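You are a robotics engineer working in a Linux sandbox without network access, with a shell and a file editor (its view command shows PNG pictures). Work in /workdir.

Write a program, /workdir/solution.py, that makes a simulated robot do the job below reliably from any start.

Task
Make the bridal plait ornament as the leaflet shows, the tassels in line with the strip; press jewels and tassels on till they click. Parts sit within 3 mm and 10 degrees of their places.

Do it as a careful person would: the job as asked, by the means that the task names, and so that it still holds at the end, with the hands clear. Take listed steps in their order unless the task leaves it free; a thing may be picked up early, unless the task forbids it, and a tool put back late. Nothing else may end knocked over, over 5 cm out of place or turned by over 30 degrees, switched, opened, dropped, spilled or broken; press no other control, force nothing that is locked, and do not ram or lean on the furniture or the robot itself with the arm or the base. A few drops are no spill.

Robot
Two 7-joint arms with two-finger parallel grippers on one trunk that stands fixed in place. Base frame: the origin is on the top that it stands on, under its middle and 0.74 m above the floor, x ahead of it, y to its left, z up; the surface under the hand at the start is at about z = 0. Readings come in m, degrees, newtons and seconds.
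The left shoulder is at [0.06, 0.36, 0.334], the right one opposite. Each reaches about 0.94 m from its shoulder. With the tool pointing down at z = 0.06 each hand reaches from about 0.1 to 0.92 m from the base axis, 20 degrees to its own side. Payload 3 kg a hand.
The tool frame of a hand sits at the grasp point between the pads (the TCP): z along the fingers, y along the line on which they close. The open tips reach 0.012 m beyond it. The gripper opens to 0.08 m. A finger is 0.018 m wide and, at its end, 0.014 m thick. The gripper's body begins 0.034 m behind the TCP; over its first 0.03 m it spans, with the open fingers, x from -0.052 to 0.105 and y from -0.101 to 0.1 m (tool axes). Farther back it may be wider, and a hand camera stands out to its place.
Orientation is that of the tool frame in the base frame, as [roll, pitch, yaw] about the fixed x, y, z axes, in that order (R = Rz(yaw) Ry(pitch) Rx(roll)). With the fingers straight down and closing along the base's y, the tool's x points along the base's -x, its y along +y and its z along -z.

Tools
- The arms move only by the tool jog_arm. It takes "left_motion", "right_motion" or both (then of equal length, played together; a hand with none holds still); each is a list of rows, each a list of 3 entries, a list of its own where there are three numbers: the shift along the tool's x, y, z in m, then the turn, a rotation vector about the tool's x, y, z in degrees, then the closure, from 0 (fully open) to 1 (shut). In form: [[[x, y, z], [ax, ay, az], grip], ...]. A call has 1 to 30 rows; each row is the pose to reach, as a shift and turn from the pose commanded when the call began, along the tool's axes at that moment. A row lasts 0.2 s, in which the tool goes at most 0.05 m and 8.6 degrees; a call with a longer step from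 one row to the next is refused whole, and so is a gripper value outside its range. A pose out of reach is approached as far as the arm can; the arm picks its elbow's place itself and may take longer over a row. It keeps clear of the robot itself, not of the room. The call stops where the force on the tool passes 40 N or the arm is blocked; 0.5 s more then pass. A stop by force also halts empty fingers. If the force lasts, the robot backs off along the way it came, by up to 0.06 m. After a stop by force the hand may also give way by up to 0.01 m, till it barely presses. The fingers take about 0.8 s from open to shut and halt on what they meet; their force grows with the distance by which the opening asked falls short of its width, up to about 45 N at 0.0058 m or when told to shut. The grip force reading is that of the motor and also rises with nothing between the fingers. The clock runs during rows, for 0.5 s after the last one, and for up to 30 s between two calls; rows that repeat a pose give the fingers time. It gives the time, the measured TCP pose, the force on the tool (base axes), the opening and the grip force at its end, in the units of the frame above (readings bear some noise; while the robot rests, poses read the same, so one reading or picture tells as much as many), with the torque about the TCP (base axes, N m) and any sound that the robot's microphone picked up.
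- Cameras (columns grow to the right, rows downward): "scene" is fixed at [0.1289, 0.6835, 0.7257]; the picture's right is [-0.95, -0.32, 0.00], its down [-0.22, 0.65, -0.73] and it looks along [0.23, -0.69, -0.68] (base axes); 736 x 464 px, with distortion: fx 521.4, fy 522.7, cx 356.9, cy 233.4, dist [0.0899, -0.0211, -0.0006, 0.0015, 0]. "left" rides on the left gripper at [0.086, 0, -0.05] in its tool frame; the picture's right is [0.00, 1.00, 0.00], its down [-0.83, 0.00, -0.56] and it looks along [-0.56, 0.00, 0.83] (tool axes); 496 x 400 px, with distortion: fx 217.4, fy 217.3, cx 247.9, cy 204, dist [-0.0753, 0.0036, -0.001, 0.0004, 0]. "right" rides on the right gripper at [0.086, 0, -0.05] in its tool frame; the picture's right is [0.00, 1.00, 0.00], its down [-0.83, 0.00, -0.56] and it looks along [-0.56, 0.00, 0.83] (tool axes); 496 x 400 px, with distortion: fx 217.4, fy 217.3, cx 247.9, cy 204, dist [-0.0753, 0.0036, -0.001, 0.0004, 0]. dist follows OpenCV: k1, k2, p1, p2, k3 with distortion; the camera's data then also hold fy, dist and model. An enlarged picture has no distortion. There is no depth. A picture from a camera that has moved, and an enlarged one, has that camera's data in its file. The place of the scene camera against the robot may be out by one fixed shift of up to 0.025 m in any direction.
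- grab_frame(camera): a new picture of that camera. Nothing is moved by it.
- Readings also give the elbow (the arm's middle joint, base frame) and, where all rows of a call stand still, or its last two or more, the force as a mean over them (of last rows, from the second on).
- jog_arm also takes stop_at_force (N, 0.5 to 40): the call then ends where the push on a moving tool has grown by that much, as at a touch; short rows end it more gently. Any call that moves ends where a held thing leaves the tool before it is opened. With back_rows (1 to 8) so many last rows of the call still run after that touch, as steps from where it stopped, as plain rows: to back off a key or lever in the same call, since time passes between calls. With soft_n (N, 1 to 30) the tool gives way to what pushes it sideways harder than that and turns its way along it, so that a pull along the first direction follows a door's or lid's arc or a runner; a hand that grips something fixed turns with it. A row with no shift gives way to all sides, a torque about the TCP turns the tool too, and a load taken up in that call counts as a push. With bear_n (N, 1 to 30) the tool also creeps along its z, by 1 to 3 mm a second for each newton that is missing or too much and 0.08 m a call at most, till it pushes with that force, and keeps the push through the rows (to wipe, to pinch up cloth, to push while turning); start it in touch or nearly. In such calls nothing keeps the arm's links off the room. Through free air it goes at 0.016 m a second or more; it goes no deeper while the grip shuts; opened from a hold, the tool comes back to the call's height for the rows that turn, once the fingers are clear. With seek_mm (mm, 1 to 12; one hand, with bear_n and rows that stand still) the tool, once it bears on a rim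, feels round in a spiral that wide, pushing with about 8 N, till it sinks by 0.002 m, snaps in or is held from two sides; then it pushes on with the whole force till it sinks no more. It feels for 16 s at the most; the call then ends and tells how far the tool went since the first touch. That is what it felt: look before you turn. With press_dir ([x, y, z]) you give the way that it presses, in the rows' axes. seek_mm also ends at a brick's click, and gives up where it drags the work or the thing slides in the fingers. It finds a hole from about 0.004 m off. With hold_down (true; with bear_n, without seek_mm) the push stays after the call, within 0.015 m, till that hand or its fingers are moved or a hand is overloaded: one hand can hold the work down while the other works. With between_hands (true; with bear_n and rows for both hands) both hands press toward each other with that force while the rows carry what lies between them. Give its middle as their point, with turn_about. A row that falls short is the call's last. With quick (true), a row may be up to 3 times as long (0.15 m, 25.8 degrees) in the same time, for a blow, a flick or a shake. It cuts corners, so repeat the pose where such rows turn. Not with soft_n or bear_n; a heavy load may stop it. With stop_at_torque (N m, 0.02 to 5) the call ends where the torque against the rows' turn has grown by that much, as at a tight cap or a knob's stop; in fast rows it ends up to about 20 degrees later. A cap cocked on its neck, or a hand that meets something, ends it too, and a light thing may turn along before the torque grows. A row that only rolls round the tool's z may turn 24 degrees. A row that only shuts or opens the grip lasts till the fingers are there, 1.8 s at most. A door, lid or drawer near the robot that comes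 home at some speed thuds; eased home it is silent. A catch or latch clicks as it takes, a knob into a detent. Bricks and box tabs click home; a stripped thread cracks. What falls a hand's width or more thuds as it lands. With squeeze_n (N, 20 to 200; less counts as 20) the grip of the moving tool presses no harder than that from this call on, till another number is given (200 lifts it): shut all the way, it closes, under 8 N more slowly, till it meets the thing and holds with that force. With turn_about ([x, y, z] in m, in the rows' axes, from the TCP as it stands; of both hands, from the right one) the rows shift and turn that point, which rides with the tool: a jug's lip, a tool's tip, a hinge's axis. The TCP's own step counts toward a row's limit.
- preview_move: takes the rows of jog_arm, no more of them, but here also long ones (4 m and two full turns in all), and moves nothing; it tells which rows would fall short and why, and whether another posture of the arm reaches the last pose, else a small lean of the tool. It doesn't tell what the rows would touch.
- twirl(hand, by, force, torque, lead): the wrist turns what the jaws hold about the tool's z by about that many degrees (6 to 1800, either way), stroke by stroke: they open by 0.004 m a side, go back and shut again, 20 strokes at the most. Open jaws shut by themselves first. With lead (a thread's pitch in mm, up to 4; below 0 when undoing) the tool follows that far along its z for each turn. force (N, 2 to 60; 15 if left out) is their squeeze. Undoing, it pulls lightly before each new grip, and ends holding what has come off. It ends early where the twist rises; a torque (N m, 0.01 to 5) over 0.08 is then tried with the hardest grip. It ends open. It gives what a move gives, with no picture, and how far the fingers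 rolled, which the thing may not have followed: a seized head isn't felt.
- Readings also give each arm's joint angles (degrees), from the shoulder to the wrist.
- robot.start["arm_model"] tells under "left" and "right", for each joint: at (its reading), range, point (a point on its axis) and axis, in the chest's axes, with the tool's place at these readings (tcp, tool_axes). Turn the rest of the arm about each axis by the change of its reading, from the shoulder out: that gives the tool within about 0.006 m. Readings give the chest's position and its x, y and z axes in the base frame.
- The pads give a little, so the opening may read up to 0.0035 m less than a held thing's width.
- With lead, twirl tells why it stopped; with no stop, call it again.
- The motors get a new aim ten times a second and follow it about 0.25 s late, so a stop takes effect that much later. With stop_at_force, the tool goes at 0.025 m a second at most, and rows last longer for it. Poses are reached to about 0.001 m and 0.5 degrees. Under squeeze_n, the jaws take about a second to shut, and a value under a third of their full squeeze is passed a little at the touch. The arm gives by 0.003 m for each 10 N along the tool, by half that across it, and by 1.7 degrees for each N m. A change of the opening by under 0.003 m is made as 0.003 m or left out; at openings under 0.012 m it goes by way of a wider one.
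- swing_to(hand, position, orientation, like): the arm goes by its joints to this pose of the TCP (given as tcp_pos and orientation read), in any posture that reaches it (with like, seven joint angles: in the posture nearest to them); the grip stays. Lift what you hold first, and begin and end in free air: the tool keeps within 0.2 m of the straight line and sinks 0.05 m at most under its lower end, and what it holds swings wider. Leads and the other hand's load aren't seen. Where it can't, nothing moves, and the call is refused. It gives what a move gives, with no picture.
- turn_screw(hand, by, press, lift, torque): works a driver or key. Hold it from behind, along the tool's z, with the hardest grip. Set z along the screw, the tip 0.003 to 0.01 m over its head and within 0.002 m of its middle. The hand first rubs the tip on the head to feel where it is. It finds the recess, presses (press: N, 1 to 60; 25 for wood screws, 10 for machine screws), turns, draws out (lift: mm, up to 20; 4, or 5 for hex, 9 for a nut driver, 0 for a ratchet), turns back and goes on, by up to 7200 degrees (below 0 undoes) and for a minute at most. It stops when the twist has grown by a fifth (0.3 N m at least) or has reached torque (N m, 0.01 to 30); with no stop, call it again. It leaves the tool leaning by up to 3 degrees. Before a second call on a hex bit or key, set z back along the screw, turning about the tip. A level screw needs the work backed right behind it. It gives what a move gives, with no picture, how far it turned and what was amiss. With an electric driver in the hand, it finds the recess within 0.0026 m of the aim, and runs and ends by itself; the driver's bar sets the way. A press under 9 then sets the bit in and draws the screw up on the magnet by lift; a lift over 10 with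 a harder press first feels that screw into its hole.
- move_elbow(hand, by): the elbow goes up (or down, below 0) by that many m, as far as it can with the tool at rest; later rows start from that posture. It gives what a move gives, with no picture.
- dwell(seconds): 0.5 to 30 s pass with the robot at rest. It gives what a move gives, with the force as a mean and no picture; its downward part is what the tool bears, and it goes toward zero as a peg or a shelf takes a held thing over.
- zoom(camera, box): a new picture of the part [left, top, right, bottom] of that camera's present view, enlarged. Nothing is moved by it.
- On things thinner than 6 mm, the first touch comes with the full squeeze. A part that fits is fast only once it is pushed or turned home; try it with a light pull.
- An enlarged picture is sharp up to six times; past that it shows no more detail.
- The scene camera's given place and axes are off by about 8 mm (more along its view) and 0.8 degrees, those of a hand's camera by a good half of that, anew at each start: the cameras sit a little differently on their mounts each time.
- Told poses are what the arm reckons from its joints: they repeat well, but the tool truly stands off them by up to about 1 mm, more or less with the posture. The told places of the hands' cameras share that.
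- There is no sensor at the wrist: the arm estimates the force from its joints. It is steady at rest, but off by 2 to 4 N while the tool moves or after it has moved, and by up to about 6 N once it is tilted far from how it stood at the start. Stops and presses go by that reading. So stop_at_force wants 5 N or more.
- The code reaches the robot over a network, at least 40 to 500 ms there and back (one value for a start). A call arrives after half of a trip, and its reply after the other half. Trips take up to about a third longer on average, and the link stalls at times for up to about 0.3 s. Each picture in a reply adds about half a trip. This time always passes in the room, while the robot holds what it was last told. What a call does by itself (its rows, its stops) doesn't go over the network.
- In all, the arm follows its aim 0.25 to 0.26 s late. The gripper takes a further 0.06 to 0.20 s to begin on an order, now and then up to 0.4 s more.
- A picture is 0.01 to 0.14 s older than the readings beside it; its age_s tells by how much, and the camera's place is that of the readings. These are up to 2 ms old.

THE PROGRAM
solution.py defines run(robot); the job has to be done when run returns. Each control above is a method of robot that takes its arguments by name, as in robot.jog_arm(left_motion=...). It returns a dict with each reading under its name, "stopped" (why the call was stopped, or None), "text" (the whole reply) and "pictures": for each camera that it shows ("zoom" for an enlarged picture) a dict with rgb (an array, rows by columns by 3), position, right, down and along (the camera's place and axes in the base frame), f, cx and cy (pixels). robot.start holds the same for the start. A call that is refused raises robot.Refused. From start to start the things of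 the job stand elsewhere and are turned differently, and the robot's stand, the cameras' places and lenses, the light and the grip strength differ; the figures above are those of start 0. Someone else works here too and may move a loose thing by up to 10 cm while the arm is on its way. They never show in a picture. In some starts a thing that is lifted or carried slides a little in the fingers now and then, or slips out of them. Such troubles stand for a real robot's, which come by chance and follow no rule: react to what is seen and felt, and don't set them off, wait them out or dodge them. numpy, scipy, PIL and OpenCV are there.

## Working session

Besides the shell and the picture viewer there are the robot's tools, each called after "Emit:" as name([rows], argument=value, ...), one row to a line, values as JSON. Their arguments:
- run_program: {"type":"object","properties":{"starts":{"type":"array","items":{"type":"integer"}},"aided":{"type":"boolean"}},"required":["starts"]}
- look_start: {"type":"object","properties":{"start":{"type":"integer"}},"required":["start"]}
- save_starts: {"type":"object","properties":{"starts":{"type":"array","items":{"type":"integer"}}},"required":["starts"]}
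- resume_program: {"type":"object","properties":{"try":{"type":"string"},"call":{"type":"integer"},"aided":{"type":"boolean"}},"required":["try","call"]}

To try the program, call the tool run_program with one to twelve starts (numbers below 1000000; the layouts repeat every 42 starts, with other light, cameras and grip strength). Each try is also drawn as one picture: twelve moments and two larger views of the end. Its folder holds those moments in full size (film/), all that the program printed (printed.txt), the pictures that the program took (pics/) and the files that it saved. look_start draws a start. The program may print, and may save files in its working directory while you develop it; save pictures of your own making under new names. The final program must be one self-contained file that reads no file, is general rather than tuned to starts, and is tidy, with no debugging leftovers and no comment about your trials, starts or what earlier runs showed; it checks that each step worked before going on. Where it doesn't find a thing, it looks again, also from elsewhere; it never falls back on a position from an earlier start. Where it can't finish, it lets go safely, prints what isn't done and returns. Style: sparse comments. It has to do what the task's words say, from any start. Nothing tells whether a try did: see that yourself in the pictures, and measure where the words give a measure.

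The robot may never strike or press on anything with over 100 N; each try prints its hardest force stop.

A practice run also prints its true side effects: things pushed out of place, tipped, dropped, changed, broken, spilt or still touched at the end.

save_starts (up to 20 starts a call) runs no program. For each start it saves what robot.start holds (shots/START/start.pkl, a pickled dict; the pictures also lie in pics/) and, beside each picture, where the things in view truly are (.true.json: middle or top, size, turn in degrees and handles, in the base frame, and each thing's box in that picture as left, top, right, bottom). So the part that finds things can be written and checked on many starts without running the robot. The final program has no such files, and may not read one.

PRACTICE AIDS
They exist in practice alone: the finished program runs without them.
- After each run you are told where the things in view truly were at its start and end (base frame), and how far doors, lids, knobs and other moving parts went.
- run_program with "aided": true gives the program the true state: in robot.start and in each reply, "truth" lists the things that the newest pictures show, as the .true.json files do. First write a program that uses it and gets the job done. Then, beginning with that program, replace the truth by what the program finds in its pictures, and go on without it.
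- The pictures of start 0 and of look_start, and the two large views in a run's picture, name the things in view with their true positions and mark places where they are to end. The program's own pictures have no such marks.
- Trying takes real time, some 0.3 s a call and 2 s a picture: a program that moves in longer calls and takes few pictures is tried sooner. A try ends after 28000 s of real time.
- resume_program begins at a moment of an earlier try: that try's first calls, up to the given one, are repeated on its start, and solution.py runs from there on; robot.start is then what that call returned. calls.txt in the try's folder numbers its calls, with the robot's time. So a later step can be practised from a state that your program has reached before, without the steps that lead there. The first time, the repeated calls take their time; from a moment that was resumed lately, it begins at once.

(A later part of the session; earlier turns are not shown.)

```bash
cd /workdir; cat src/e_job.py
```

```text
# ---------------------------------------------------------------- the job

TILES = [(u, v, u + 156, v + 140) for u in (40, 170, 300) for v in (0, 138)]
VIEWPOINTS = [(0.38, 0.2), (0.46, 0.16), (0.36, 0.12), (0.44, 0.27)]
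CALIBRATION_POSES = [(60, 0, 0.03, 0.09), (0, 25, 0.06, 0.1), (-30, 0, 0, 0.06), (-100, 0, 0.06, 0.07),
                     (-170, 0, 0.02, 0.09), (-170, 20, 0.03, 0.06)]


class Lost(Setback):
    """A part is not where it was last seen."""


class Job:
    def __init__(self, robot):
        self.arms = [Arm(robot, "left"), Arm(robot, "right")]
        self.room = Room(self.arms)
        self.arm = self.part = self.held = None
        self.viewpoints = itertools.cycle(VIEWPOINTS)

    # -- moving

    def way(self, pose, *then):
        """Way points to the pose that keep clear of the room and that the arm can follow, or None."""
        arm, (here, axes) = self.arm, self.arm.aim
        points = hand_points(max(arm.opening, arm.width))
        if self.held:
            points = np.vstack([points, self.part.kind.shape.points @ self.held[1].T + self.held[0]])
        upright = [tool_axes(heading_of(a)) for a in (axes, pose[1])]
        for z, via in itertools.product((TRAVEL_Z, 0.11), ([], upright)):
            start, end = at_height(here, max(here[2], z)), at_height(pose[0], max(pose[0][2], z))
            way = [(start, axes), *[(arm.home(z)[0], a) for a in via], (end, pose[1])]
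            crossing = arm.route(way, 0.02)[len(arm.route(way[:1], 0.02)):]
            if all(self.room.rise(points, *p) < 0 and arm.strain(*p) < np.inf for p in crossing):
                if arm.reaches([*way, pose, *then]):
                    return [*way, pose]
        return None

    def follow(self, way):
        if not way:
            raise Setback("no free way")
        self.arm.move(*way, step=0.025 if self.held else 0.04)
        self.arm.raise_elbow()

    def go(self, pose):
        self.follow(self.way(pose))

    def use(self, arm):
        """Bring this arm out and the other one out of the way."""
        if self.arm is arm:
            return
        if self.arm:
            self.go(self.arm.home(0.2))
            self.arm.park()
        self.arm = arm
        if arm:
            arm.swing(*arm.home(0.34))
            arm.move(arm.home(0.14))

    # -- looking

    def overlook(self):
        self.use(None)
        (x, y), views = next(self.viewpoints), []
        for arm in self.arms:
            arm.park()
        for arm in self.arms:
            arm.swing(np.array([x, y * arm.side, 0.34]), tool_axes(180, 20))
            views.append([arm.zoom(box) for box in TILES])
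            arm.park()
        return views

    def take_stock(self, views):
        room, overviews = self.room, [Overview(tiles) for tiles in views]
        room.map_surroundings(overviews)
        parts = [part for arm, overview in zip(self.arms, overviews) for part in overview.parts(room.fitted)
                 if part.middle[1] * arm.side > -0.04 and not room.tall[cells(part.middle)]]
        room.loose = distinct(parts)
        room.refresh()

    def prepare(self):
        """Find the strip, calibrate both hand cameras on its studs and list the parts."""
        room, views = self.room, self.overlook()
        overviews = [Overview(tiles) for tiles in views]
        strips = [strip for overview in overviews for strip in overview.strips()]
        if not strips:
            raise Setback("the strip is not in sight")
        room.origin, room.heading = strips[-1]
        room.map_surroundings(overviews)
        room.refresh()
        for arm, tiles in zip(self.arms, views):
            self.use(arm)
            self.calibrate()
            for view in tiles:
                view.remount(arm.mount)
        self.take_stock(views)

    def calibrate(self):
        arm, room, sights = self.arm, self.room, []
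        studs = [entry[0] for entry in PATTERN]
        mid = min(range(1, 5), key=lambda i: abs(apart(room.on_strip(studs[i], 0), arm.shoulder) - 0.52))
        for roll, tilt, ahead, below in CALIBRATION_POSES:
            target = room.on_strip(studs[mid], 0, SHOULDER_Z)
            outward = bearing(target - arm.shoulder)
            axes = tool_axes(180 + outward + arm.side * roll, tilt)
            ways = (self.way((target - axes @ [ahead, 0, below] + extra * level(outward), axes))
                    for extra in (0, 0.04, 0.08))
            if way := next(filter(None, ways), None):
                self.follow(way)
                nearest = sorted(studs, key=lambda along: apart(room.on_strip(along, 0), arm.camera().hit(
                    arm.camera().centre, SHOULDER_Z)))
                sights += [(along, *sight) for along in nearest[:3] for sight in self.sight_stud(along)]
        if len(sights) < 8:
            raise Setback("too few studs in sight")

        def errors(x):
            out = [x[:3] / 25, x[3:6] / 2.5]
            for along, view, pixel in sights:
                view.remount(np.append(x[:3] * MM, x[3:6]))
                stud = at_height(room.origin[:2] + x[6:8] * MM, SHOULDER_Z) + along * MM * level(room.heading + x[8])
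                out.append((view.project(stud) - pixel) / (view.scale(stud) * MM))
            return np.concatenate(out)

        result = least_squares(errors, np.zeros(9), loss="soft_l1", f_scale=0.3)
        if np.percentile(np.abs(result.fun[6:]), 75) > 0.6:
            raise Setback("the studs do not match")
        arm.mount = np.append(result.x[:3] * MM, result.x[3:6])
        room.origin, room.heading = room.origin + at_height(result.x[6:8], 0) * MM, room.heading + result.x[8]

    def sight_stud(self, along):
        stud = self.room.on_strip(along, 0, SHOULDER_Z)
        view = self.arm.look(stud, 0.032)
        coarse, fine = appraise(view, stud_evidence, stud, 2, 8)
        score, place, _ = STUD.fit([fine], *STUD.find(coarse, stud, np.eye(3), 0.02)[1:], ANY[:2])
        pixel = view.project(place)
        if score > 20 and min(*pixel, *(view.rgb.shape[1::-1] - pixel)) > 50:
            yield view, pixel

    def vantage(self, part, wish):
        """Go to where the part can be seen from two sides, near the tool axes wished for; give the second pose."""
        arm, options = self.arm, []
        for heading, tilt in itertools.product(heading_of(wish[1]) + np.arange(0, 360, 15), (0, 15, -15, 30, 42, 52, 58)):
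            axes = tool_axes(heading, tilt)
            other = np.abs(axes - wish[1]).max()
            for back, z in ((0, 0.062), (0.03, 0.075), (0.06, 0.1)):
                near = at_height(wish[0] - back * level(heading), part.middle[2] + z)
                far = at_height(part.middle - (back + 0.06) * level(heading), near[2] + 0.015)
                cost = max(arm.strain(near, axes), arm.strain(far, axes)) + other + (other > 0.01) + 60 * back
                options.append((cost, (far, axes), (near, axes)))
        hand = hand_points(FULL_OPENING)
        clear = (poses for cost, *poses in sorted(options, key=lambda option: option[0])
                 if cost < np.inf and all(self.room.rise(hand, *pose) < 0 for pose in poses))
        for far, near in itertools.islice(clear, 20):
            if way := self.way(far, near):
                self.follow(way)
                return near
        part.trouble[arm.name] += 4
        raise Setback("no view of the " + part.kind.name)

    def glance(self, part):
        radius = part.kind.shape.radius
        view = self.arm.look(part.middle, radius + 0.016)
        return (view, *appraise(view, part.kind.evidence, part.middle, 0.25 / radius ** 0.5, 0.7 / radius ** 0.5))

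    def inspect(self, part, wish):
        self.arm.opening = FULL_OPENING
        near = self.vantage(part, wish)
        glances = [self.glance(part)]
        self.arm.move(near)
        glances.append(self.glance(part))
        self.locate(part, glances, part.kind.rests)
        return glances

    def locate(self, part, glances, rests=()):
        """Fit the part's pose to the pictures, trying the ways it may rest besides the one believed."""
        shape, (views, coarse, fine) = part.kind.shape, zip(*glances)
        guesses = [shape.find(coarse[0], part.middle - axes @ shape.middle, axes, 0.012)
                   for axes in (part.axes, *rests)]
        fits = best_of([shape.fit(coarse, *guess[1:], ANY, 1, 0.25) for guess in guesses[:1] + best_of(guesses[1:], 6)], 2)
        if part.kind.name != "wreath":
            _, place, axes = fits[0]
            over = axes @ turn([180, 0, 0])
            fits.append((0, place + (axes - over) @ shape.middle, over))
        _, place, axes = best_of([shape.fit(fine, *fit[1:]) for fit in fits])[0]
        if min(shape.likeness(view, place, axes) for view in fine) < 0.5:
            raise Lost(f"the {part.kind.name} is not where it was")
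        if lean(axes) < 6:
            ground = self.room.ground[cells(place + axes @ shape.middle + lathe([(0, 7)]))].max()
            place = at_height(place, ground) if abs(place[2] - ground) < 2.5 * MM else place
            _, place, axes = shape.fit(fine, place, turn(bearing(axes[:, 0]) * UP), ANY[[0, 1, 5]])
        part.place, part.axes, part.score = place, axes, 1.0
        if part.kind is JEWEL:
            gems = [(view.seen, shape.overlay(view, place, axes) == TINT) for view in views]
            red, green = (sum(getattr(seen, c)[gem].sum() for seen, gem in gems) for c in ("red", "green"))
            if lean(axes) < 50:
                part.colour = "red" if red > green else "green"

    def look_around(self, point):
        """List anew the loose parts near the point."""
        arm, room = self.arm, self.room
        arm.opening = FULL_OPENING
        home, axes = arm.home(0.2)
        ways = (self.way((at_height(point + share * (home - point), 0.2) - 0.04 * axes[:, 0], axes))
                for share in (0, 0.3, 0.6, 1))
        self.follow(next(filter(None, ways), None))
        overview = Overview([arm.zoom((u, v, u + 150, v + 125)) for u in (100, 246) for v in (0, 122)])
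        seen = [part for part in overview.parts(room.fitted)
                if apart(part.middle, point) < 0.13 and not room.tall[cells(part.middle)]]
        room.loose += distinct(seen, room.loose)
        room.refresh()

    # -- taking and placing

    def decide(self, part, seat):
        """Look at the part closely and go over it; give a plan that the arm in use can carry out."""
        room = self.room
        plan = next(plans(room, self.arms, part, seat), None)
        easiest = min(self.arms, key=lambda arm: abs(apart(part.middle, arm.shoulder) - 0.57) + part.trouble[arm.name])
        self.use(plan.arm if plan else easiest)
        glances = self.inspect(part, plan.pick if plan else (part.middle, self.arm.axes))
        for _ in range(4):
            if self.on_stud(part, seat):
                return None
            for plan in itertools.islice(plans(room, self.arms, part, seat), 25):
                hover = at_height(plan.pick[0], part.middle[2] + 0.062), plan.pick[1]
                if plan.arm is not self.arm or (way := self.way(hover, plan.pick)):
                    break
            else:
                break
            if plan.arm is not self.arm:
                self.use(plan.arm)
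                glances = self.inspect(part, plan.pick)
                continue
            if np.abs(self.arm.axes - hover[1]).max() < 0.2 and apart(self.arm.place, hover[0]) < 0.02:
                return plan
            self.follow(way)
            before = part.middle
            glances.append(self.glance(part))
            self.locate(part, glances)
            if np.linalg.norm(part.middle - before) < 0.7 * MM:
                return plan
        part.trouble[self.arm.name] += 4
        raise Hemmed(f"no way to take the {part.kind.name}")

    def on_stud(self, part, seat):
        return (part.kind is seat.kind and part.colour == seat.colour and lean(part.axes) < 6
                and np.linalg.norm(part.place - self.room.on_strip(*seat.stud, seat.z)) < 2.5 * MM)

    def take(self, part, plan):
        arm, (place, axes) = self.arm, plan.pick
        arm.opening = plan.opening
        arm.move((at_height(place, arm.aim[0][2]), axes), (place + 0.026 * UP, axes), step=0.008)
        arm.feel(place[2], step=0.005)
        if arm.place[2] > place[2] + 2.5 * MM:
            raise Setback("the fingers met something")
        arm.grip(0, 20 if part.kind.name == "wreath" else 200)
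        if abs(arm.width - plan.handle.width * MM) > 4 * MM:
            arm.grip(plan.opening)
            raise Setback(f"the grip on the {part.kind.name} failed")
        offset, held = relative((part.place, part.axes), (arm.place, arm.axes))
        centre = offset + held @ plan.handle.centre * MM
        closing = held[1].copy()
        closing[list(plan.handle.across)] = 0
        held = Rotation.align_vectors([[0, 1, 0]], [held @ closing])[0].as_matrix() @ held
        self.held = centre * [1, 0, 1] - held @ plan.handle.centre * MM, held
        self.plan = plan
        self.first_hold = self.see_hold(self.held)
        arm.move((place + 0.015 * UP, axes), step=0.005)

    def see_hold(self, guess):
        """The held part's pose in the tool's frame, as the hand camera sees it."""
        arm, shape = self.arm, self.part.kind.shape
        self.part.place, self.part.axes = carried(guess, (arm.place, arm.axes))
        _, coarse, fine = self.glance(self.part)
        _, place, axes = shape.fit([fine], *shape.fit([coarse], self.part.place, self.part.axes, self.play(), 1, 0.25)[1:], self.play())
        self.like = shape.likeness(fine, place, axes)
        return relative((place, axes), (arm.place, arm.axes))

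    def play(self):
        x, y, z = self.arm.axes.T
        return np.array([[*x, 0, 0, 0], [*y, 0, 0, 0], [*z, 0, 0, 0], [0, 0, 0, *y], [0, 0, 0, *self.part.axes[:, 2]]])

    def release(self):
        arm = self.arm
        arm.ease()
        self.part.place, self.part.axes = carried(self.held, (arm.place, arm.axes))
        self.held = None
        arm.grip(self.plan.opening)
        arm.move((arm.aim[0] + 0.012 * UP, arm.aim[1]), (at_height(arm.aim[0], TRAVEL_Z + 0.01), arm.aim[1]), step=0.02)
        self.room.refresh()

    def set_down(self, seat):
        arm, room = self.arm, self.room
        self.part.place, self.part.axes = carried(self.held, arm.aim)
        spots = ranked_spots(room, self.arms, self.part, seat)
        for _ in range(12):
            plan = setting_down(room, self.plan._replace(pick=arm.aim), self.part, spots)
            if not plan:
                break
            if way := self.way((plan.drop[0] + 0.018 * UP, plan.drop[1]), plan.drop):
                self.follow(way)
                arm.feel(plan.drop[0][2])
                return self.release()
            spots = [entry for entry in spots if apart(entry[1], plan.drop[0]) > 0.04]
        raise Setback("no free place")

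    def find_pin(self, seat):
        pin = self.room.on_strip(*seat.stud, seat.pin_z)
        coarse, fine = appraise(self.arm.look(pin, 0.02), stud_evidence, pin, 3, 10)
        shape = STUD if seat.kind.name == "wreath" else PIN
        score, place, _ = shape.fit([fine], *shape.find(coarse, pin, np.eye(3), 0.004)[1:], ANY[:2])
        if score < 12:
            raise Setback("the stud is not in sight")
        self.room.origin = self.room.origin + place - pin
        return score

    def fit_on(self, seat):
        arm, room, part, axes = self.arm, self.room, self.part, self.plan.drop[1]
        self.go(beside(room.on_strip(*seat.stud), axes))
        self.find_pin(seat)
        home = room.on_strip(*seat.stud, seat.z) - axes @ self.held[0]
        tip = home[2] + seat.pin_z + PIN_LENGTH - seat.z
        arm.move((at_height(home, TRAVEL_Z), axes), (at_height(home, tip + 5 * MM), axes), step=0.025)
        self.see_hold(self.first_hold)
        if part.kind.name == "wreath":
            arm.feel(max(self.plan.drop[0][2], home[2] + MM))
            self.release()
            return
        arm.feel(home[2] - 0.012, 18, 0.0015)
        if "snap" not in arm.reply.get("heard", "") and arm.place[2] < tip - 2.5 * MM:
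            arm.feel(home[2] - 0.016, 30, 0.0012)
        if "snap" not in arm.reply.get("heard", ""):
            raise Setback("no click")
        room.loose.remove(part)
        seat.part = part
        self.release()

    # -- the order of work

    def choose(self, seat):
        stud = self.room.on_strip(*seat.stud)
        parts = [part for part in self.room.loose if part.kind is seat.kind and part.colour in (seat.colour, None)]
        return min(parts, default=None, key=lambda part: apart(part.middle, stud) + (part.colour != seat.colour)
                   + 3 * (part.score < 0.68) + min(part.trouble.values()) - (part is self.part))

    def advance(self, seat):
        """One step toward filling the seat: find its part, turn or move it, or fit it."""
        self.part = part = self.choose(seat)
        if not part:
            return self.take_stock(self.overlook())
        plan = self.decide(part, seat)
        if not plan:
            self.room.loose.remove(part)
            seat.part = part
            return
        self.take(part, plan)
        if plan.fits:
            self.fit_on(seat)
        else:
            self.set_down(seat)

    def recover(self, setback, seat):
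        if self.held and self.arm.width > 5 * MM and "left the tool" not in str(setback):
            self.set_down(seat)
        elif self.held or isinstance(setback, Lost):
            point = self.arm.place if self.held else self.part.middle
            self.held = None
            self.room.loose.remove(self.part)
            self.look_around(point)

    def fill(self, seat):
        for _ in range(12):
            try:
                self.advance(seat)
            except Setback as setback:
                with contextlib.suppress(Setback):
                    self.recover(setback, seat)
            if seat.part:
                return

    def run(self):
        self.prepare()
        for seat in self.room.seats:
            if not seat.below or seat.below.part:
                self.fill(seat)
        self.use(None)
        missing = [seat.name for seat in self.room.seats if not seat.part]
        print("Not done: " + ", ".join(missing) if missing else "The ornament is complete.")


class Hemmed(Setback):
    pass


def run(robot):
    Job(robot).run()
```

```bash
cd /workdir; cat src/a_geom.py src/b_vision.py
```

```text
import contextlib
import copy
import heapq
import itertools
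from types import SimpleNamespace
from typing import NamedTuple

import cv2
import numpy as np
from scipy import ndimage
from scipy.optimize import least_squares
from scipy.spatial.transform import Rotation

MM = 0.001
UP = np.array([0.0, 0.0, 1.0])


# ---------------------------------------------------------------- geometry

def unit(v):
    return v / (np.linalg.norm(v, axis=-1, keepdims=True) + 1e-12)


def wrap(angle):
    return (angle + 180) % 360 - 180


def bearing(v):
    return np.degrees(np.arctan2(v[1], v[0]))


def level(angle):
    return np.array([np.cos(np.radians(angle)), np.sin(np.radians(angle)), 0.0])


def apart(a, b):
    return np.hypot(a[0] - b[0], a[1] - b[1])


def at_height(p, z):
    return np.array([p[0], p[1], z])


def turn(vector):
    return Rotation.from_rotvec(vector, degrees=True).as_matrix()


def tool_axes(heading, tilt=0.0):
    """Fingers down with the camera toward `heading`; a positive tilt raises the camera."""
    c, s = np.cos(np.radians(tilt)), np.sin(np.radians(tilt))
    x, z = level(heading) * c + UP * s, level(heading) * s - UP * c
    return np.column_stack([x, level(heading - 90), z])


def heading_of(axes):
    return bearing(axes[:, 1]) + 90


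def lean(axes):
    return np.degrees(np.arccos(np.clip(axes[2, 2], -1, 1)))


def relative(pose, frame):
    return (pose[0] - frame[0]) @ frame[1], frame[1].T @ pose[1]


def carried(pose, frame):
    return frame[0] + frame[1] @ pose[0], frame[1] @ pose[1]


class View:
    """An enlarged hand picture with the camera's mounting error taken out."""

    def __init__(self, picture, mount):
        self.rgb = picture.get("rgb")
        self.f, self.centre = picture["f"], np.array([picture["cx"], picture["cy"]])
        self.told_axes = np.column_stack([picture[k] for k in ("right", "down", "along")])
        self.told_place = np.array(picture["position"])
        self.remount(mount)

    def remount(self, mount):
        self.place = self.told_place + self.told_axes @ mount[:3]
        self.axes = self.told_axes @ turn(mount[3:])

    def project(self, points):
        q = (points - self.place) @ self.axes
        return self.centre + self.f * q[..., :2] / np.maximum(q[..., 2:], 1e-3)

    def scale(self, point):
        return self.f / ((point - self.place) @ self.axes[:, 2])

    def hit(self, pixel, z):
        ray = self.axes @ np.append((pixel - self.centre) / self.f, 1)
        return self.place + ray * (z - self.place[2]) / ray[2]


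# ---------------------------------------------------------------- colours

BODY, WHITE, BLACK, HOLE, FLAT, TINT = range(1, 7)


def ramp(value, low, high):
    return np.float32(np.clip((value - low) / (high - low), 0, 1))


def morph(image, operation, size):
    return cv2.morphologyEx(image, operation, np.ones((int(size) | 1,) * 2, np.uint8))


def colours(rgb, zoom):
    """Maps, from 0 to 1, of the colours that tell the parts from the wood and the board; `zoom` is in px/mm."""
    r, g, b = np.moveaxis(np.log(cv2.GaussianBlur(np.float32(rgb), (0, 0), 0.8) + 4), 2, 0)
    warm, yellow, light = r - g, g - b, np.maximum.reduce([r, g, b])
    shade = np.percentile(light, 55) - light
    woody = (warm > 0.12) & (warm < 0.55) & (yellow > 0.22) & (yellow < 0.7) & (shade < 0.8)
    tone = [np.median(warm[woody]), np.median(yellow[woody])] if woody.mean() > 0.08 else [0.32, 0.45]
    pale = ramp(np.hypot(warm - 0.15 * tone[0], yellow - 0.1 * tone[1]) / np.hypot(*tone), 0.65, 0.45)
    slope = sum(np.hypot(*np.gradient(cv2.GaussianBlur(layer, (0, 0), 0.2 * zoom))) for layer in (g, warm))
    seen = SimpleNamespace(
        pale=pale,
        white=pale * ramp(shade, 0.9, 0.6),
        black=ramp(shade, 0.7, 1.0) * ramp(np.hypot(warm, yellow), 0.6, 0.4),
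        blue=ramp(-yellow, 0.1, 0.25) * ramp(-warm, 0.2, 0.4),
        red=ramp(warm - np.maximum(yellow, 0), 0.45, 0.7),
        orange=ramp(warm, 0.5, 0.7) * ramp(yellow, 0.7, 1.0),
        green=ramp(-warm, 0.35, 0.6) * ramp(yellow, 0.1, 0.3),
        stem=ramp(-warm, 0.15, 0.4) * ramp(r - b, -0.1, 0.2),
        bud=ramp(warm, -0.45, -0.2),
        gold=ramp(yellow - tone[1], 0.18, 0.36),
        brass=ramp(2 * warm + yellow, -0.8, 0.4) * ramp(yellow, 0.3, 0.6),
        pit=ramp(morph(r, cv2.MORPH_BLACKHAT, 8 * zoom), 0.15, 0.5),
        rough=ramp(cv2.GaussianBlur(slope * zoom, (0, 0), 0.5 * zoom), 0.08, 0.3))
    olive = (1 - seen.blue) * (1 - pale) * ramp(tone[0] * np.clip(yellow / tone[1], 0, 1) - warm, 0.15, 0.3)
    seen.pink, seen.metal = seen.red, np.maximum(seen.gold, olive)
    seen.pearl = morph(seen.white, cv2.MORPH_TOPHAT, 7 * zoom)
    seen.body = morph(np.maximum.reduce([seen.black, seen.pearl, seen.red, seen.metal]), cv2.MORPH_CLOSE, zoom)
    return seen


def trinket_evidence(seen):
    body, gem = seen.body, np.maximum(seen.red, seen.green)
    return {BODY: 2 * body - 1 - 0.8 * np.maximum.reduce([seen.pearl, seen.black, gem]),
            WHITE: body + 2 * seen.pearl - 1.5, BLACK: 0.7 * body + 1.3 * seen.black - 1, TINT: body + 2 * gem - 1.5,
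            HOLE: 2 * (body + seen.rough - 1), FLAT: 2 * (body - seen.rough)}


def wreath_evidence(seen):
    hole = seen.pit * seen.bud
    return {BODY: 2 * seen.bud + seen.stem - 1, TINT: seen.stem + 0.5 * seen.bud,
            WHITE: 2 * seen.white - hole - 0.5, HOLE: 2 * hole + 0.5 * seen.bud - 0.5}


def stud_evidence(seen):
    return {BODY: 2 * seen.brass - 0.9, TINT: -0.5 * seen.brass}


def appraise(view, evidence, point, *zooms):
    """Copies of the view, at these px/mm, that carry a map of evidence for each label."""
    full = view.scale(point) * MM
    view.seen = colours(view.rgb, full)
    maps = evidence(view.seen)
    for zoom in zooms:
        small, factor = copy.copy(view), min(1, zoom / full)
        layers = [cv2.resize(maps.get(label, 0 * maps[BODY]), None, fx=factor, fy=factor,
                             interpolation=cv2.INTER_AREA) for label in range(TINT + 1)]
        small.evidence = np.dstack(layers)
        small.index = np.arange(layers[0].size, dtype=np.int32).reshape(layers[0].shape) * len(layers)
        small.f, small.centre = view.f * factor, (view.centre + 0.5) * factor - 0.5
        small.pixel_area = unit(point - view.place) @ view.axes[:, 2] / (full * factor) ** 2
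        yield small


# ---------------------------------------------------------------- fitting shapes to pictures

ANY = np.eye(6)


def climb(gain, size, step, finest):
    """Pattern search from zero for the top of `gain`."""
    x, best = np.zeros(size), gain(np.zeros(size))
    for _ in range(60):
        origin = x
        for direction in np.eye(size) * step:
            for trial in (x + direction, x - direction):
                if (value := gain(trial)) > best:
                    x, best = trial, value
                    break
        stride = x - origin
        while stride.any() and (value := gain(x + stride)) > best:
            x, best = x + stride, value
        if not stride.any():
            step /= 2
            if step < finest:
                break
    return x, best


class Shape:
    """Labelled convex pieces, drawn from far to near. A piece may name the point that it is ranked by."""

    def __init__(self, *pieces):
        self.labels, self.pieces = [piece[0] for piece in pieces], [piece[1] for piece in pieces]
        self.points = np.vstack(self.pieces)
        self.ends = np.cumsum([0] + [len(piece) for piece in self.pieces])
        self.ranks = np.array([piece[2] if len(piece) > 2 else piece[1].mean(0) for piece in pieces])
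        self.middle = (self.points.min(0) + self.points.max(0)) / 2
        self.radius = np.linalg.norm(self.points - self.middle, axis=1).max()

    def draw(self, view, place, axes):
        """Label picture of the shape and the pixel of its top left corner."""
        pixels = np.clip(view.project(self.points @ axes.T + place), -600, 1200)
        corner = np.floor(pixels.min(0)).astype(int)
        fixed = np.rint((pixels - corner) * 16).astype(np.int32)
        canvas = np.zeros(fixed.max(0)[::-1] // 16 + 2, np.uint8)
        for i in np.argsort(self.ranks @ ((view.place - place) @ axes), kind="stable"):
            cv2.fillConvexPoly(canvas, cv2.convexHull(fixed[self.ends[i]:self.ends[i + 1]]), self.labels[i], shift=4)
        return canvas, corner

    def overlay(self, view, place, axes):
        canvas, (u, v) = self.draw(view, place, axes)
        return cv2.warpAffine(canvas, np.float32([[1, 0, u], [0, 1, v]]), view.rgb.shape[1::-1],
                              flags=cv2.INTER_NEAREST)

    def score(self, views, place, axes):
        """Area (mm2, mean of the views) where the pictures agree with the shape, less that where they don't."""
        total = 0.0
        for view in views:
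            canvas, (u, v) = self.draw(view, place, axes)
            canvas = canvas[max(-v, 0):, max(-u, 0):]
            index = view.index[max(v, 0):, max(u, 0):][:canvas.shape[0], :canvas.shape[1]]
            total += view.pixel_area * view.evidence.take(index + canvas[:index.shape[0], :index.shape[1]]).sum()
        return total / len(views)

    def likeness(self, view, place, axes):
        return self.score([view], place, axes) / (np.count_nonzero(self.draw(view, place, axes)[0]) * view.pixel_area)

    def find(self, view, place, axes, reach):
        """Best score and pose among the level shifts of up to `reach`."""
        canvas, corner = self.draw(view, place, axes)
        pad = int(reach * view.scale(place)) + 1
        shift = np.float32(np.column_stack([np.eye(2), pad - corner]))
        size = (canvas.shape[1] + 2 * pad, canvas.shape[0] + 2 * pad)
        scores = sum(cv2.matchTemplate(cv2.warpAffine(view.evidence[..., label], shift, size),
                                       np.float32(canvas == label), cv2.TM_CCORR) for label in set(self.labels))
        _, best, _, pixel = cv2.minMaxLoc(scores)
        return best * view.pixel_area, view.hit(view.project(place) + pixel - pad, place[2]), axes

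    def fit(self, views, place, axes, freedom=ANY, step=0.5, finest=0.03):
        """Best score and pose nearby. The rows of `freedom` are the shifts and turns that are allowed."""
        def pose(x):
            turned = turn(5 * x[3:]) @ axes
            return place + x[:3] * MM + (axes - turned) @ self.middle, turned

        def image(p, a):
            return np.ravel([view.project(self.points @ a.T + p) / (view.scale(place) * MM) for view in views])

        motion = np.array([image(*pose(x)) for x in freedom]) - image(place, axes)
        sizes, modes = np.linalg.eigh(2 * motion @ motion.T / motion.shape[1])
        basis = (modes / np.sqrt(sizes + 0.04)).T[::-1] @ freedom
        x, score = climb(lambda x: self.score(views, *pose(x @ basis)), len(basis), step, finest)
        return score, *pose(x @ basis)


def best_of(fits, count=1):
    return sorted(fits, key=lambda fit: -fit[0])[:count]


# ---------------------------------------------------------------- the kit

def lathe(profile, sides=20, axis=2):
    """Points of a convex turned piece; the profile lists (position on the axis, radius) in mm."""
    points = [at_height(r * level(a), z) for z, r in profile for a in np.arange(sides) * 360 / sides]
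    return np.roll(points, axis + 1, axis=1) * MM


def ball(radius):
    return lathe([(radius * np.sin(a), radius * np.cos(a)) for a in np.radians([-75, -38, 0, 38, 75])], 10)


class Handle(NamedTuple):
    """A way to take a part: the jaws close across the part's axes that `across` lists. Lengths in mm."""
    centre: tuple
    across: tuple
    width: float
    depth: float = 7
    ridge: tuple = (0, 0, 0)
    fits: bool = False


class Kind(NamedTuple):
    """A sort of part. Its origin is the mouth of its hole, z is up once fitted, x runs along a tassel."""
    name: str
    shape: Shape
    evidence: object
    rests: list
    handles: list


def wreath(diameter):
    r = diameter / 2
    shape = Shape((BODY, lathe([(0.5, r - 3.2), (5.5, r - 0.2), (10.3, r - 4.2)], 24), -UP),
                  (TINT, lathe([(8.3, r - 9.6)]), -UP / 2),
                  (WHITE, lathe([(9.7, 6.7), (11.6, 6.7)])), (HOLE, lathe([(11.6, 3.5)]), UP))
    rests = [np.eye(3)] + [turn(25 * level(a)) for a in range(0, 360, 60)]
    return Kind("wreath", shape, wreath_evidence, rests, [Handle((0, 0, 3), (2,), diameter - 1, 6, (0, 0, 2), True)])


JEWEL = Kind(
    "jewel",
    Shape((BODY, lathe([(0, 10), (11.4, 10)]), -UP / 2), (HOLE, lathe([(0, 3.3)]), -UP),
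          (TINT, lathe([(11.4, 5), (14, 4.5), (14.4, 2)])),
          *[(WHITE, ball(1.9) + centre) for centre in lathe([(12.1, 7.9)], 12)]),
    trinket_evidence,
    [np.eye(3), turn([180, 0, 0])] + [turn(lean * level(a)) for lean in (45, 90, 135) for a in range(0, 360, 30)],
    [Handle((0, 0, 5.7), (2,), 20, ridge=(0, 0, 5.5), fits=True), Handle((0, 0, 7.2), (0, 1), 14.5)])

TASSEL = Kind(
    "tassel",
    Shape((BODY, lathe([(0, 6.2), (0.7, 6.9), (18, 6.9), (21.2, 3.7)])),
          (HOLE, lathe([(0, 3.3)])), (FLAT, lathe([(21.2, 3)])),
          *[(label, lathe(profile, 16, 0) + 10 * MM * UP) for label, profile in [
              (BODY, [(6, 1.7), (18, 1.7)]), (BODY, [(14.6, 1.7), (16.1, 3.7), (17.6, 1.7)]),
              (BODY, [(17.9, 2), (20.4, 5), (25.9, 8.6), (35.1, 10)]), (BLACK, [(35.1, 9.6), (59, 9.7), (62, 6.8)])]]),
    trinket_evidence,
    [turn(yaw * UP) @ turn([roll, 0, 0]) for yaw in range(0, 360, 15) for roll in (0, 60, 120)],
    [Handle((0, 0, 9), (0, 2), 13.5, ridge=(0, 0, 8), fits=True), Handle((42, 0, 10), (0,), 20),
     Handle((27.5, 0, 10), (1, 2), 68.5)])

SMALL, MEDIUM, LARGE = wreath(39), wreath(48), wreath(57)

# The leaflet's pattern, from the tassel end: the stud's place along the strip (mm), wreath, its colour, jewel.
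PATTERN = [(116.2, SMALL, "orange", "green"), (70.1, SMALL, "white", "red"),
           (19.4, MEDIUM, "pink", "green"), (-35.6, MEDIUM, "white", "red"),
           (-95.3, LARGE, "orange", "green"), (-159.3, LARGE, "white", "red")]
TASSEL_STUDS = [(188, 0), (158, 26), (158, -26)]
STRIP_LENGTH = 385
BOARD_Z, STRIP_Z, COLLAR_Z, PEG_Z, SHOULDER_Z, PIN_LENGTH = 0.012, 0.019, 0.02, 0.022, 0.0302, 0.0084

PIN_PIECE = (BODY, lathe([(0, 2.2), (5, 2.2), (8.4, 1.2)]))
PIN = Shape((BODY, lathe([(-0.5, 3), (0, 3)])), PIN_PIECE)
STUD = Shape((TINT, lathe([(-10.3, 11), (4, 9)]), -UP), (BODY, lathe([(-10.3, 3), (0, 3)])), PIN_PIECE)
```

```bash
cd /workdir; cat src/bb_overview.py src/c_arm.py
```

```text
# ---------------------------------------------------------------- the table seen from above

GRID_CORNER, GRID = np.array([-0.1, -0.8]), (800, 1500)


def cells(points):
    """Row and column on the table's millimetre grid."""
    index = np.clip(np.rint((points[..., :2] - GRID_CORNER) / MM).astype(np.int32), 0, np.int32(GRID) - 1)
    return index[..., 0], index[..., 1]


def spot(cell, z=0.0):
    return at_height(GRID_CORNER + np.array(cell) * MM, z)


def fill(grid, points, value):
    return cv2.fillConvexPoly(grid, cv2.convexHull(np.column_stack(cells(points)[::-1])), float(value))


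def ring_mean(image, inner, outer):
    r = np.hypot(*np.mgrid[-int(outer):int(outer) + 1, -int(outer):int(outer) + 1])
    kernel = np.float32((r >= inner) & (r <= outer))
    return cv2.filter2D(image, -1, kernel / kernel.sum())


def peaks(score, floor, spacing):
    while (top := cv2.minMaxLoc(score))[1] > floor:
        yield top[1], top[3][::-1]
        cv2.circle(score, top[3], spacing, 0, -1)


def blobs(mask, least):
    """Connected areas of at least so many cells, the largest first."""
    _, labels, stats, _ = cv2.connectedComponentsWithStats(np.uint8(mask))
    return [labels == i + 1 for i in np.argsort(-stats[1:, 4]) if stats[i + 1, 4] >= least]


class Part:
    def __init__(self, kind, colour, middle, axes, score):
        self.kind, self.colour, self.score = kind, colour, score
        self.place, self.axes = middle - axes @ kind.shape.middle, axes
        self.trouble = {"left": 0, "right": 0}

    @property
    def middle(self):
        return self.place + self.axes @ self.kind.shape.middle

    @property
    def pieces(self):
        return [piece @ self.axes.T + self.place for piece in self.kind.shape.pieces]


class Overview:
    """Pictures from one place, laid out on the table's grid as colour maps."""

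    def __init__(self, views):
        self.eye = views[0].place
        names = "pale white black blue red pink orange green stem gold metal pearl body".split()
        maps = {name: np.zeros(GRID, np.float32) for name in names}
        for view in views:
            corners = np.float32([[0, 0], [1, 0], [1, 1], [0, 1]]) * np.float32(view.rgb.shape[1::-1])
            ground = np.array([view.hit(corner, BOARD_Z) for corner in corners])
            warp = cv2.getPerspectiveTransform(corners, np.float32((ground[:, :2] - GRID_CORNER)[:, ::-1] / MM))
            seen = vars(colours(view.rgb, view.scale(ground.mean(0)) * MM))
            for name in names:
                cv2.warpPerspective(np.float32(seen[name]), warp, GRID[::-1], maps[name],
                                    borderMode=cv2.BORDER_TRANSPARENT)
        self.seen = SimpleNamespace(**maps)

    def at(self, cell, z):
        """The point at height z that shows in this cell."""
        return self.eye + (spot(cell, BOARD_Z) - self.eye) * (self.eye[2] - z) / (self.eye[2] - BOARD_Z)

    def lying_at(self, cell):
        """The middle of a small part that shows in this cell, on the board or on the table."""
        around = self.seen.blue[cells(spot(cell) + lathe([(0, 20)]))]
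        return self.at(cell, 0.009 + BOARD_Z * (around.mean() > 0.45))

    def shown(self, points):
        return self.eye + (points - self.eye) * (self.eye[2] - BOARD_Z) / (self.eye[2] - points[..., 2:])

    def strips(self):
        """Middle and heading of the long green area on the board; its broad end is the tail."""
        for blob in blobs(morph(self.seen.green, cv2.MORPH_CLOSE, 5) > 0.5, 8000):
            points = np.argwhere(blob)
            mean = points.mean(0)
            axis = np.linalg.eigh(np.cov(points.T))[1][:, 1]
            low, high = np.percentile((points - mean) @ axis, [0.1, 99.9])
            if abs(high - low - STRIP_LENGTH) < 30:
                yield at_height(self.at(mean + axis * (low + high) / 2, STRIP_Z), 0), bearing(axis * (low + high))

    def wreaths(self):
        seen = self.seen
        hub = morph(ring_mean(seen.white, 3, 6), cv2.MORPH_DILATE, 9)
        for _, kind, colour, _ in PATTERN:
            r, buds = kind.shape.radius / MM, getattr(seen, colour)
            score = np.minimum(ring_mean(buds, r - 7, r - 1) - ring_mean(buds, r + 2, r + 5), 2 * hub)
            stems = ring_mean(seen.stem, r - 14, r - 10) - ring_mean(seen.stem, r - 8, r - 3)
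            for top, cell in peaks(np.minimum(score + stems / 2, 0.4 + 5 * stems), 0.55, 40):
                yield Part(kind, colour, self.at(cell, PEG_Z + 6 * MM), np.eye(3), top)

    def tassels(self):
        brush = ring_mean(self.seen.black, 0, 10) - ring_mean(self.seen.black, 21, 25)
        metal = ring_mean(self.seen.metal * (1 - self.seen.green), 0, 5)
        for top, cell in peaks(brush, 0.5, 18):
            def gilding(yaw):
                return metal[cells(spot(cell) - np.outer([0.02, 0.026, 0.045, 0.051], level(yaw)))].mean()
            yaw = max(range(0, 360, 4), key=gilding)
            if gilding(yaw) > 0.55:
                yield Part(TASSEL, None, self.lying_at(cell) - 0.021 * level(yaw), turn(yaw * UP), top)

    def jewels(self, others):
        seen, free = self.seen, np.ones(GRID, np.float32)
        for part in others:
            for piece in part.pieces:
                fill(free, self.shown(piece), 0)
        solid = seen.body * (1 - seen.green) * (1 - seen.red) * morph(free, cv2.MORPH_ERODE, 5)
        gems = {colour: ring_mean(getattr(seen, colour) * (1 - seen.stem), 0, 5) for colour in ("red", "green")}
        crown = np.minimum(np.maximum(*gems.values()), 1.5 * ring_mean(seen.pearl, 6, 10))
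        lump = ring_mean(solid, 0, 10) - ring_mean(solid, 14, 18) + 0.3 * crown
        lump = np.minimum(lump, 1.2 * ring_mean(seen.gold * solid, 0, 9) + 2 * crown)
        for top, cell in peaks(np.maximum(lump, crown), 0.5, 17):
            window = np.s_[cell[0] - 4:cell[0] + 5, cell[1] - 4:cell[1] + 5]
            colour = max(gems, key=lambda c: gems[c][window].sum()) if crown[window].max(initial=0) > 0.45 else None
            yield Part(JEWEL, colour, self.lying_at(cell), np.eye(3), top)

    def parts(self, fitted):
        found = distinct([*self.wreaths(), *self.tassels()], fitted)
        return found + distinct(self.jewels(found + fitted), fitted)


def distinct(parts, known=()):
    """The parts, less the known ones and weaker sightings of the same thing."""
    kept = list(known)
    for part in sorted(parts, key=lambda part: -part.score):
        if all(other.kind.name != part.kind.name or apart(other.middle, part.middle) > 0.016 for other in kept):
            kept.append(part)
    return kept[len(known):]


# ---------------------------------------------------------------- arms

CAMERA_PLACE = np.array([0.086, 0.0, -0.05])
CAMERA_AXES = np.array([[0, -0.827, -0.562], [1, 0, 0], [0, -0.562, 0.827]])
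TRAVEL_Z = 0.072
FULL_OPENING = 0.08


class Setback(Exception):
    """A step did not work; the job looks again and retries."""


class Chain:
    """Kinematics of one arm, from the robot's own model."""

    def __init__(self, start, name):
        model = {key: np.array(value) for key, value in start["arm_model"][name].items()}
        self.zero, self.tool = model["at"], model["tool_axes"].T
        self.hinges = unit(model["axis"])
        self.points = np.vstack([model["point"], model["tcp"]]) + start["chest position"]

    def forward(self, joints):
        turns = turn(self.hinges * (joints - self.zero)[:, None])
        points, hinges, frame = [self.points[0]], [], np.eye(3)
        for i, link in enumerate(np.diff(self.points, axis=0)):
            hinges.append(frame @ self.hinges[i])
            frame = frame @ turns[i]
            points.append(points[-1] + frame @ link)
        return np.array(points), np.array(hinges), frame @ self.tool

    def solve(self, place, axes, guess):
        """Joint angles for the pose, with the upper arm's twist kept as guessed."""
        joints, free = np.array(guess, float), [0, 1, 3, 4, 5, 6]
        for _ in range(40):
            points, hinges, frame = self.forward(joints)
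            error = np.append(place - points[-1], 0.3 * Rotation.from_matrix(axes @ frame.T).as_rotvec())
            jacobian = np.hstack([np.cross(hinges, points[-1] - points[:-1]), 0.3 * hinges])[free]
            step = np.degrees(np.linalg.solve(jacobian @ jacobian.T + 1e-4 * np.eye(6), jacobian @ error))
            joints[free] += step * min(1, 20 / (np.abs(step).max() + 1e-9))
        return joints


class Arm:
    def __init__(self, robot, name):
        self.robot, self.name = robot, name
        self.chain = Chain(robot.start, name)
        self.side = 1 if name == "left" else -1
        self.shoulder = self.chain.points[0]
        self.lens = robot.start["pictures"][name]
        self.mount = np.zeros(6)
        self.opening = FULL_OPENING
        self.parked = False
        self.read(robot.start)
        self.aim = self.place, self.axes

    def read(self, reply):
        self.reply = reply
        self.place = np.array(reply[self.name + "_tcp_pos"])
        self.axes = Rotation.from_euler("xyz", reply[self.name + "_orientation"], degrees=True).as_matrix()
        self.joints = np.array(reply[self.name + "_joint angles"])
        self.width = reply[self.name + "_width"]

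    def polar(self, place, axes):
        """Radius, azimuth and height about the shoulder, then wrist roll and tilt."""
        azimuth = bearing(place - self.shoulder)
        roll = wrap(self.side * (bearing(axes[:, 1]) - 90 - azimuth) + 45) - 45
        tilt = np.degrees(np.arctan2(axes[2, 0], -axes[2, 2]))
        return np.array([apart(place, self.shoulder), azimuth, place[2], roll, tilt])

    def route(self, poses, step=0.04, swing=7.0):
        """Poses from here through `poses`, on arcs about the shoulder and within the wrist's roll."""
        out, last = [], self.polar(*self.aim)
        for pose in poses:
            goal = self.polar(*pose)
            d = goal - last
            length = np.linalg.norm([d[0], np.radians(d[1]) * max(goal[0], last[0]), d[2]])
            angle = np.hypot(d[1] + self.side * d[3], d[4])
            for share in np.linspace(0, 1, int(max(length / step, angle / swing)) + 2)[1:]:
                radius, azimuth, z, roll, tilt = last + share * d
                out.append((at_height(self.shoulder + radius * level(azimuth), z),
                            tool_axes(180 + azimuth + self.side * roll, tilt)))
            last = goal
        return out

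    def rows(self, poses):
        origin, frame = self.aim
        return {self.name + "_motion": [
            [((place - origin) @ frame).tolist(), Rotation.from_matrix(frame.T @ axes).as_rotvec(degrees=True).tolist(),
             1 - min(self.opening / FULL_OPENING, 1)] for place, axes in poses[:30]]}

    def jog(self, poses, **options):
        self.parked = False
        self.read(self.robot.jog_arm(**self.rows(poses), **options))
        self.aim = poses[-1]
        if "as much as was asked" in (self.reply["stopped"] or ""):
            self.aim = at_height(self.aim[0], self.place[2]), self.aim[1]
        elif self.reply["stopped"]:
            self.aim = self.place, self.axes
            raise Setback(self.reply["stopped"])

    def move(self, *poses, step=0.04):
        path = self.route(poses, step)
        for first in range(0, len(path), 30):
            self.jog(path[first:first + 30])
            if np.linalg.norm(self.place - self.aim[0]) > 3 * MM:
                self.aim = self.place, self.axes
                raise Setback(f"the {self.name} arm fell short")

    def feel(self, z, force=9, step=0.003):
        """Go straight down to z, or until the tool meets that force."""
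        place, axes = self.aim
        heights = np.linspace(place[2], z, min(int(abs(place[2] - z) / step) + 2, 31))[1:]
        self.jog([(at_height(place, height), axes) for height in heights], stop_at_force=force)

    def ease(self):
        """Take the load off a tool that is pressing down."""
        if self.place[2] > self.aim[0][2] + MM:
            self.jog([(at_height(self.aim[0], self.place[2]), self.aim[1])])

    def grip(self, opening, squeeze=200):
        self.opening = opening
        self.jog([self.aim], squeeze_n=squeeze)

    def reaches(self, poses):
        try:
            return "fall short" not in self.robot.preview_move(**self.rows(self.route(poses, 0.2, 50)))["text"]
        except self.robot.Refused:
            return False

    def strain(self, place, axes):
        """How awkward a pose is for this arm: 0 is easy, infinite is out of range."""
        radius, _, _, roll, _ = self.polar(place - 0.21 * axes[:, 2], axes)
        room = np.linalg.norm(place - 0.28 * axes[:, 2] - self.shoulder * [1, -1, 1])
        if not (0.345 < radius < 0.785 and -195 < roll < 105 and room > 0.15):
            return np.inf
        excess = [(0.42 - radius) / 0.05, (radius - 0.72) / 0.05, (abs(roll + 45) - 115) / 30, (0.2 - room) / 0.04]
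        return sum(max(value, 0) ** 2 for value in excess)

    def twist(self, pose, origin=None):
        return abs(self.polar(*pose)[3] - self.polar(*(origin or self.aim))[3])

    def raise_elbow(self):
        if abs(self.joints[2]) > 25:
            with contextlib.suppress(self.robot.Refused):
                self.read(self.robot.move_elbow(hand=self.name, by=0.2))

    def swing(self, place, axes):
        """Go by the joints to a pose in free air, ending with the elbow up."""
        _, azimuth, _, roll, _ = self.polar(place, axes)
        joints = self.chain.solve(place, axes, [-self.side * azimuth, 20, 0, 125, 0, 45, roll])
        orientation = Rotation.from_matrix(axes).as_euler("xyz", degrees=True)
        try:
            self.read(self.robot.swing_to(hand=self.name, position=place.tolist(),
                                          orientation=orientation.tolist(), like=joints.tolist()))
        except self.robot.Refused:
            return self.move((place, axes))
        self.parked = False
        self.aim = (self.place, self.axes) if self.reply["stopped"] else (place, axes)
        if self.reply["stopped"]:
            raise Setback(self.reply["stopped"])

    def home(self, z):
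        return np.array([0.29, -0.1 * self.side, z]), tool_axes(180 - 70 * self.side)

    def park(self):
        if not self.parked:
            self.opening = FULL_OPENING
            if self.place[2] < 0.33:
                self.move((at_height(self.aim[0], 0.34), self.aim[1]))
            self.swing(at_height(self.shoulder + [0.47, 0, 0], 0.5), tool_axes(180))
            self.parked = True

    def camera(self):
        axes = self.axes @ CAMERA_AXES
        told = dict(position=self.place + self.axes @ CAMERA_PLACE,
                    right=axes[:, 0], down=axes[:, 1], along=axes[:, 2])
        return View({**self.lens, **told}, self.mount)

    def zoom(self, box):
        picture = self.robot.zoom(camera=self.name, box=[int(v) for v in box])["pictures"]["zoom"]
        return View(picture, self.mount)

    def look(self, point, radius):
        """An enlarged picture of what lies within `radius` of the point."""
        camera = self.camera()
        ring = point + radius * np.array([level(a) for a in range(0, 360, 45)]) @ camera.axes.T
        ideal = (camera.project(ring) - camera.centre) / camera.f
        r2 = np.minimum((ideal ** 2).sum(1, keepdims=True), 3)
        pixels = camera.centre + camera.f * ideal * (1 + self.lens["dist"][0] * r2 + self.lens["dist"][1] * r2 ** 2)
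        size = np.array(self.lens["rgb"].shape[1::-1])
        low = np.clip(pixels.min(0), 0, size - 30)
        return self.zoom([*low, *np.clip(pixels.max(0), low + 30, size)])
```

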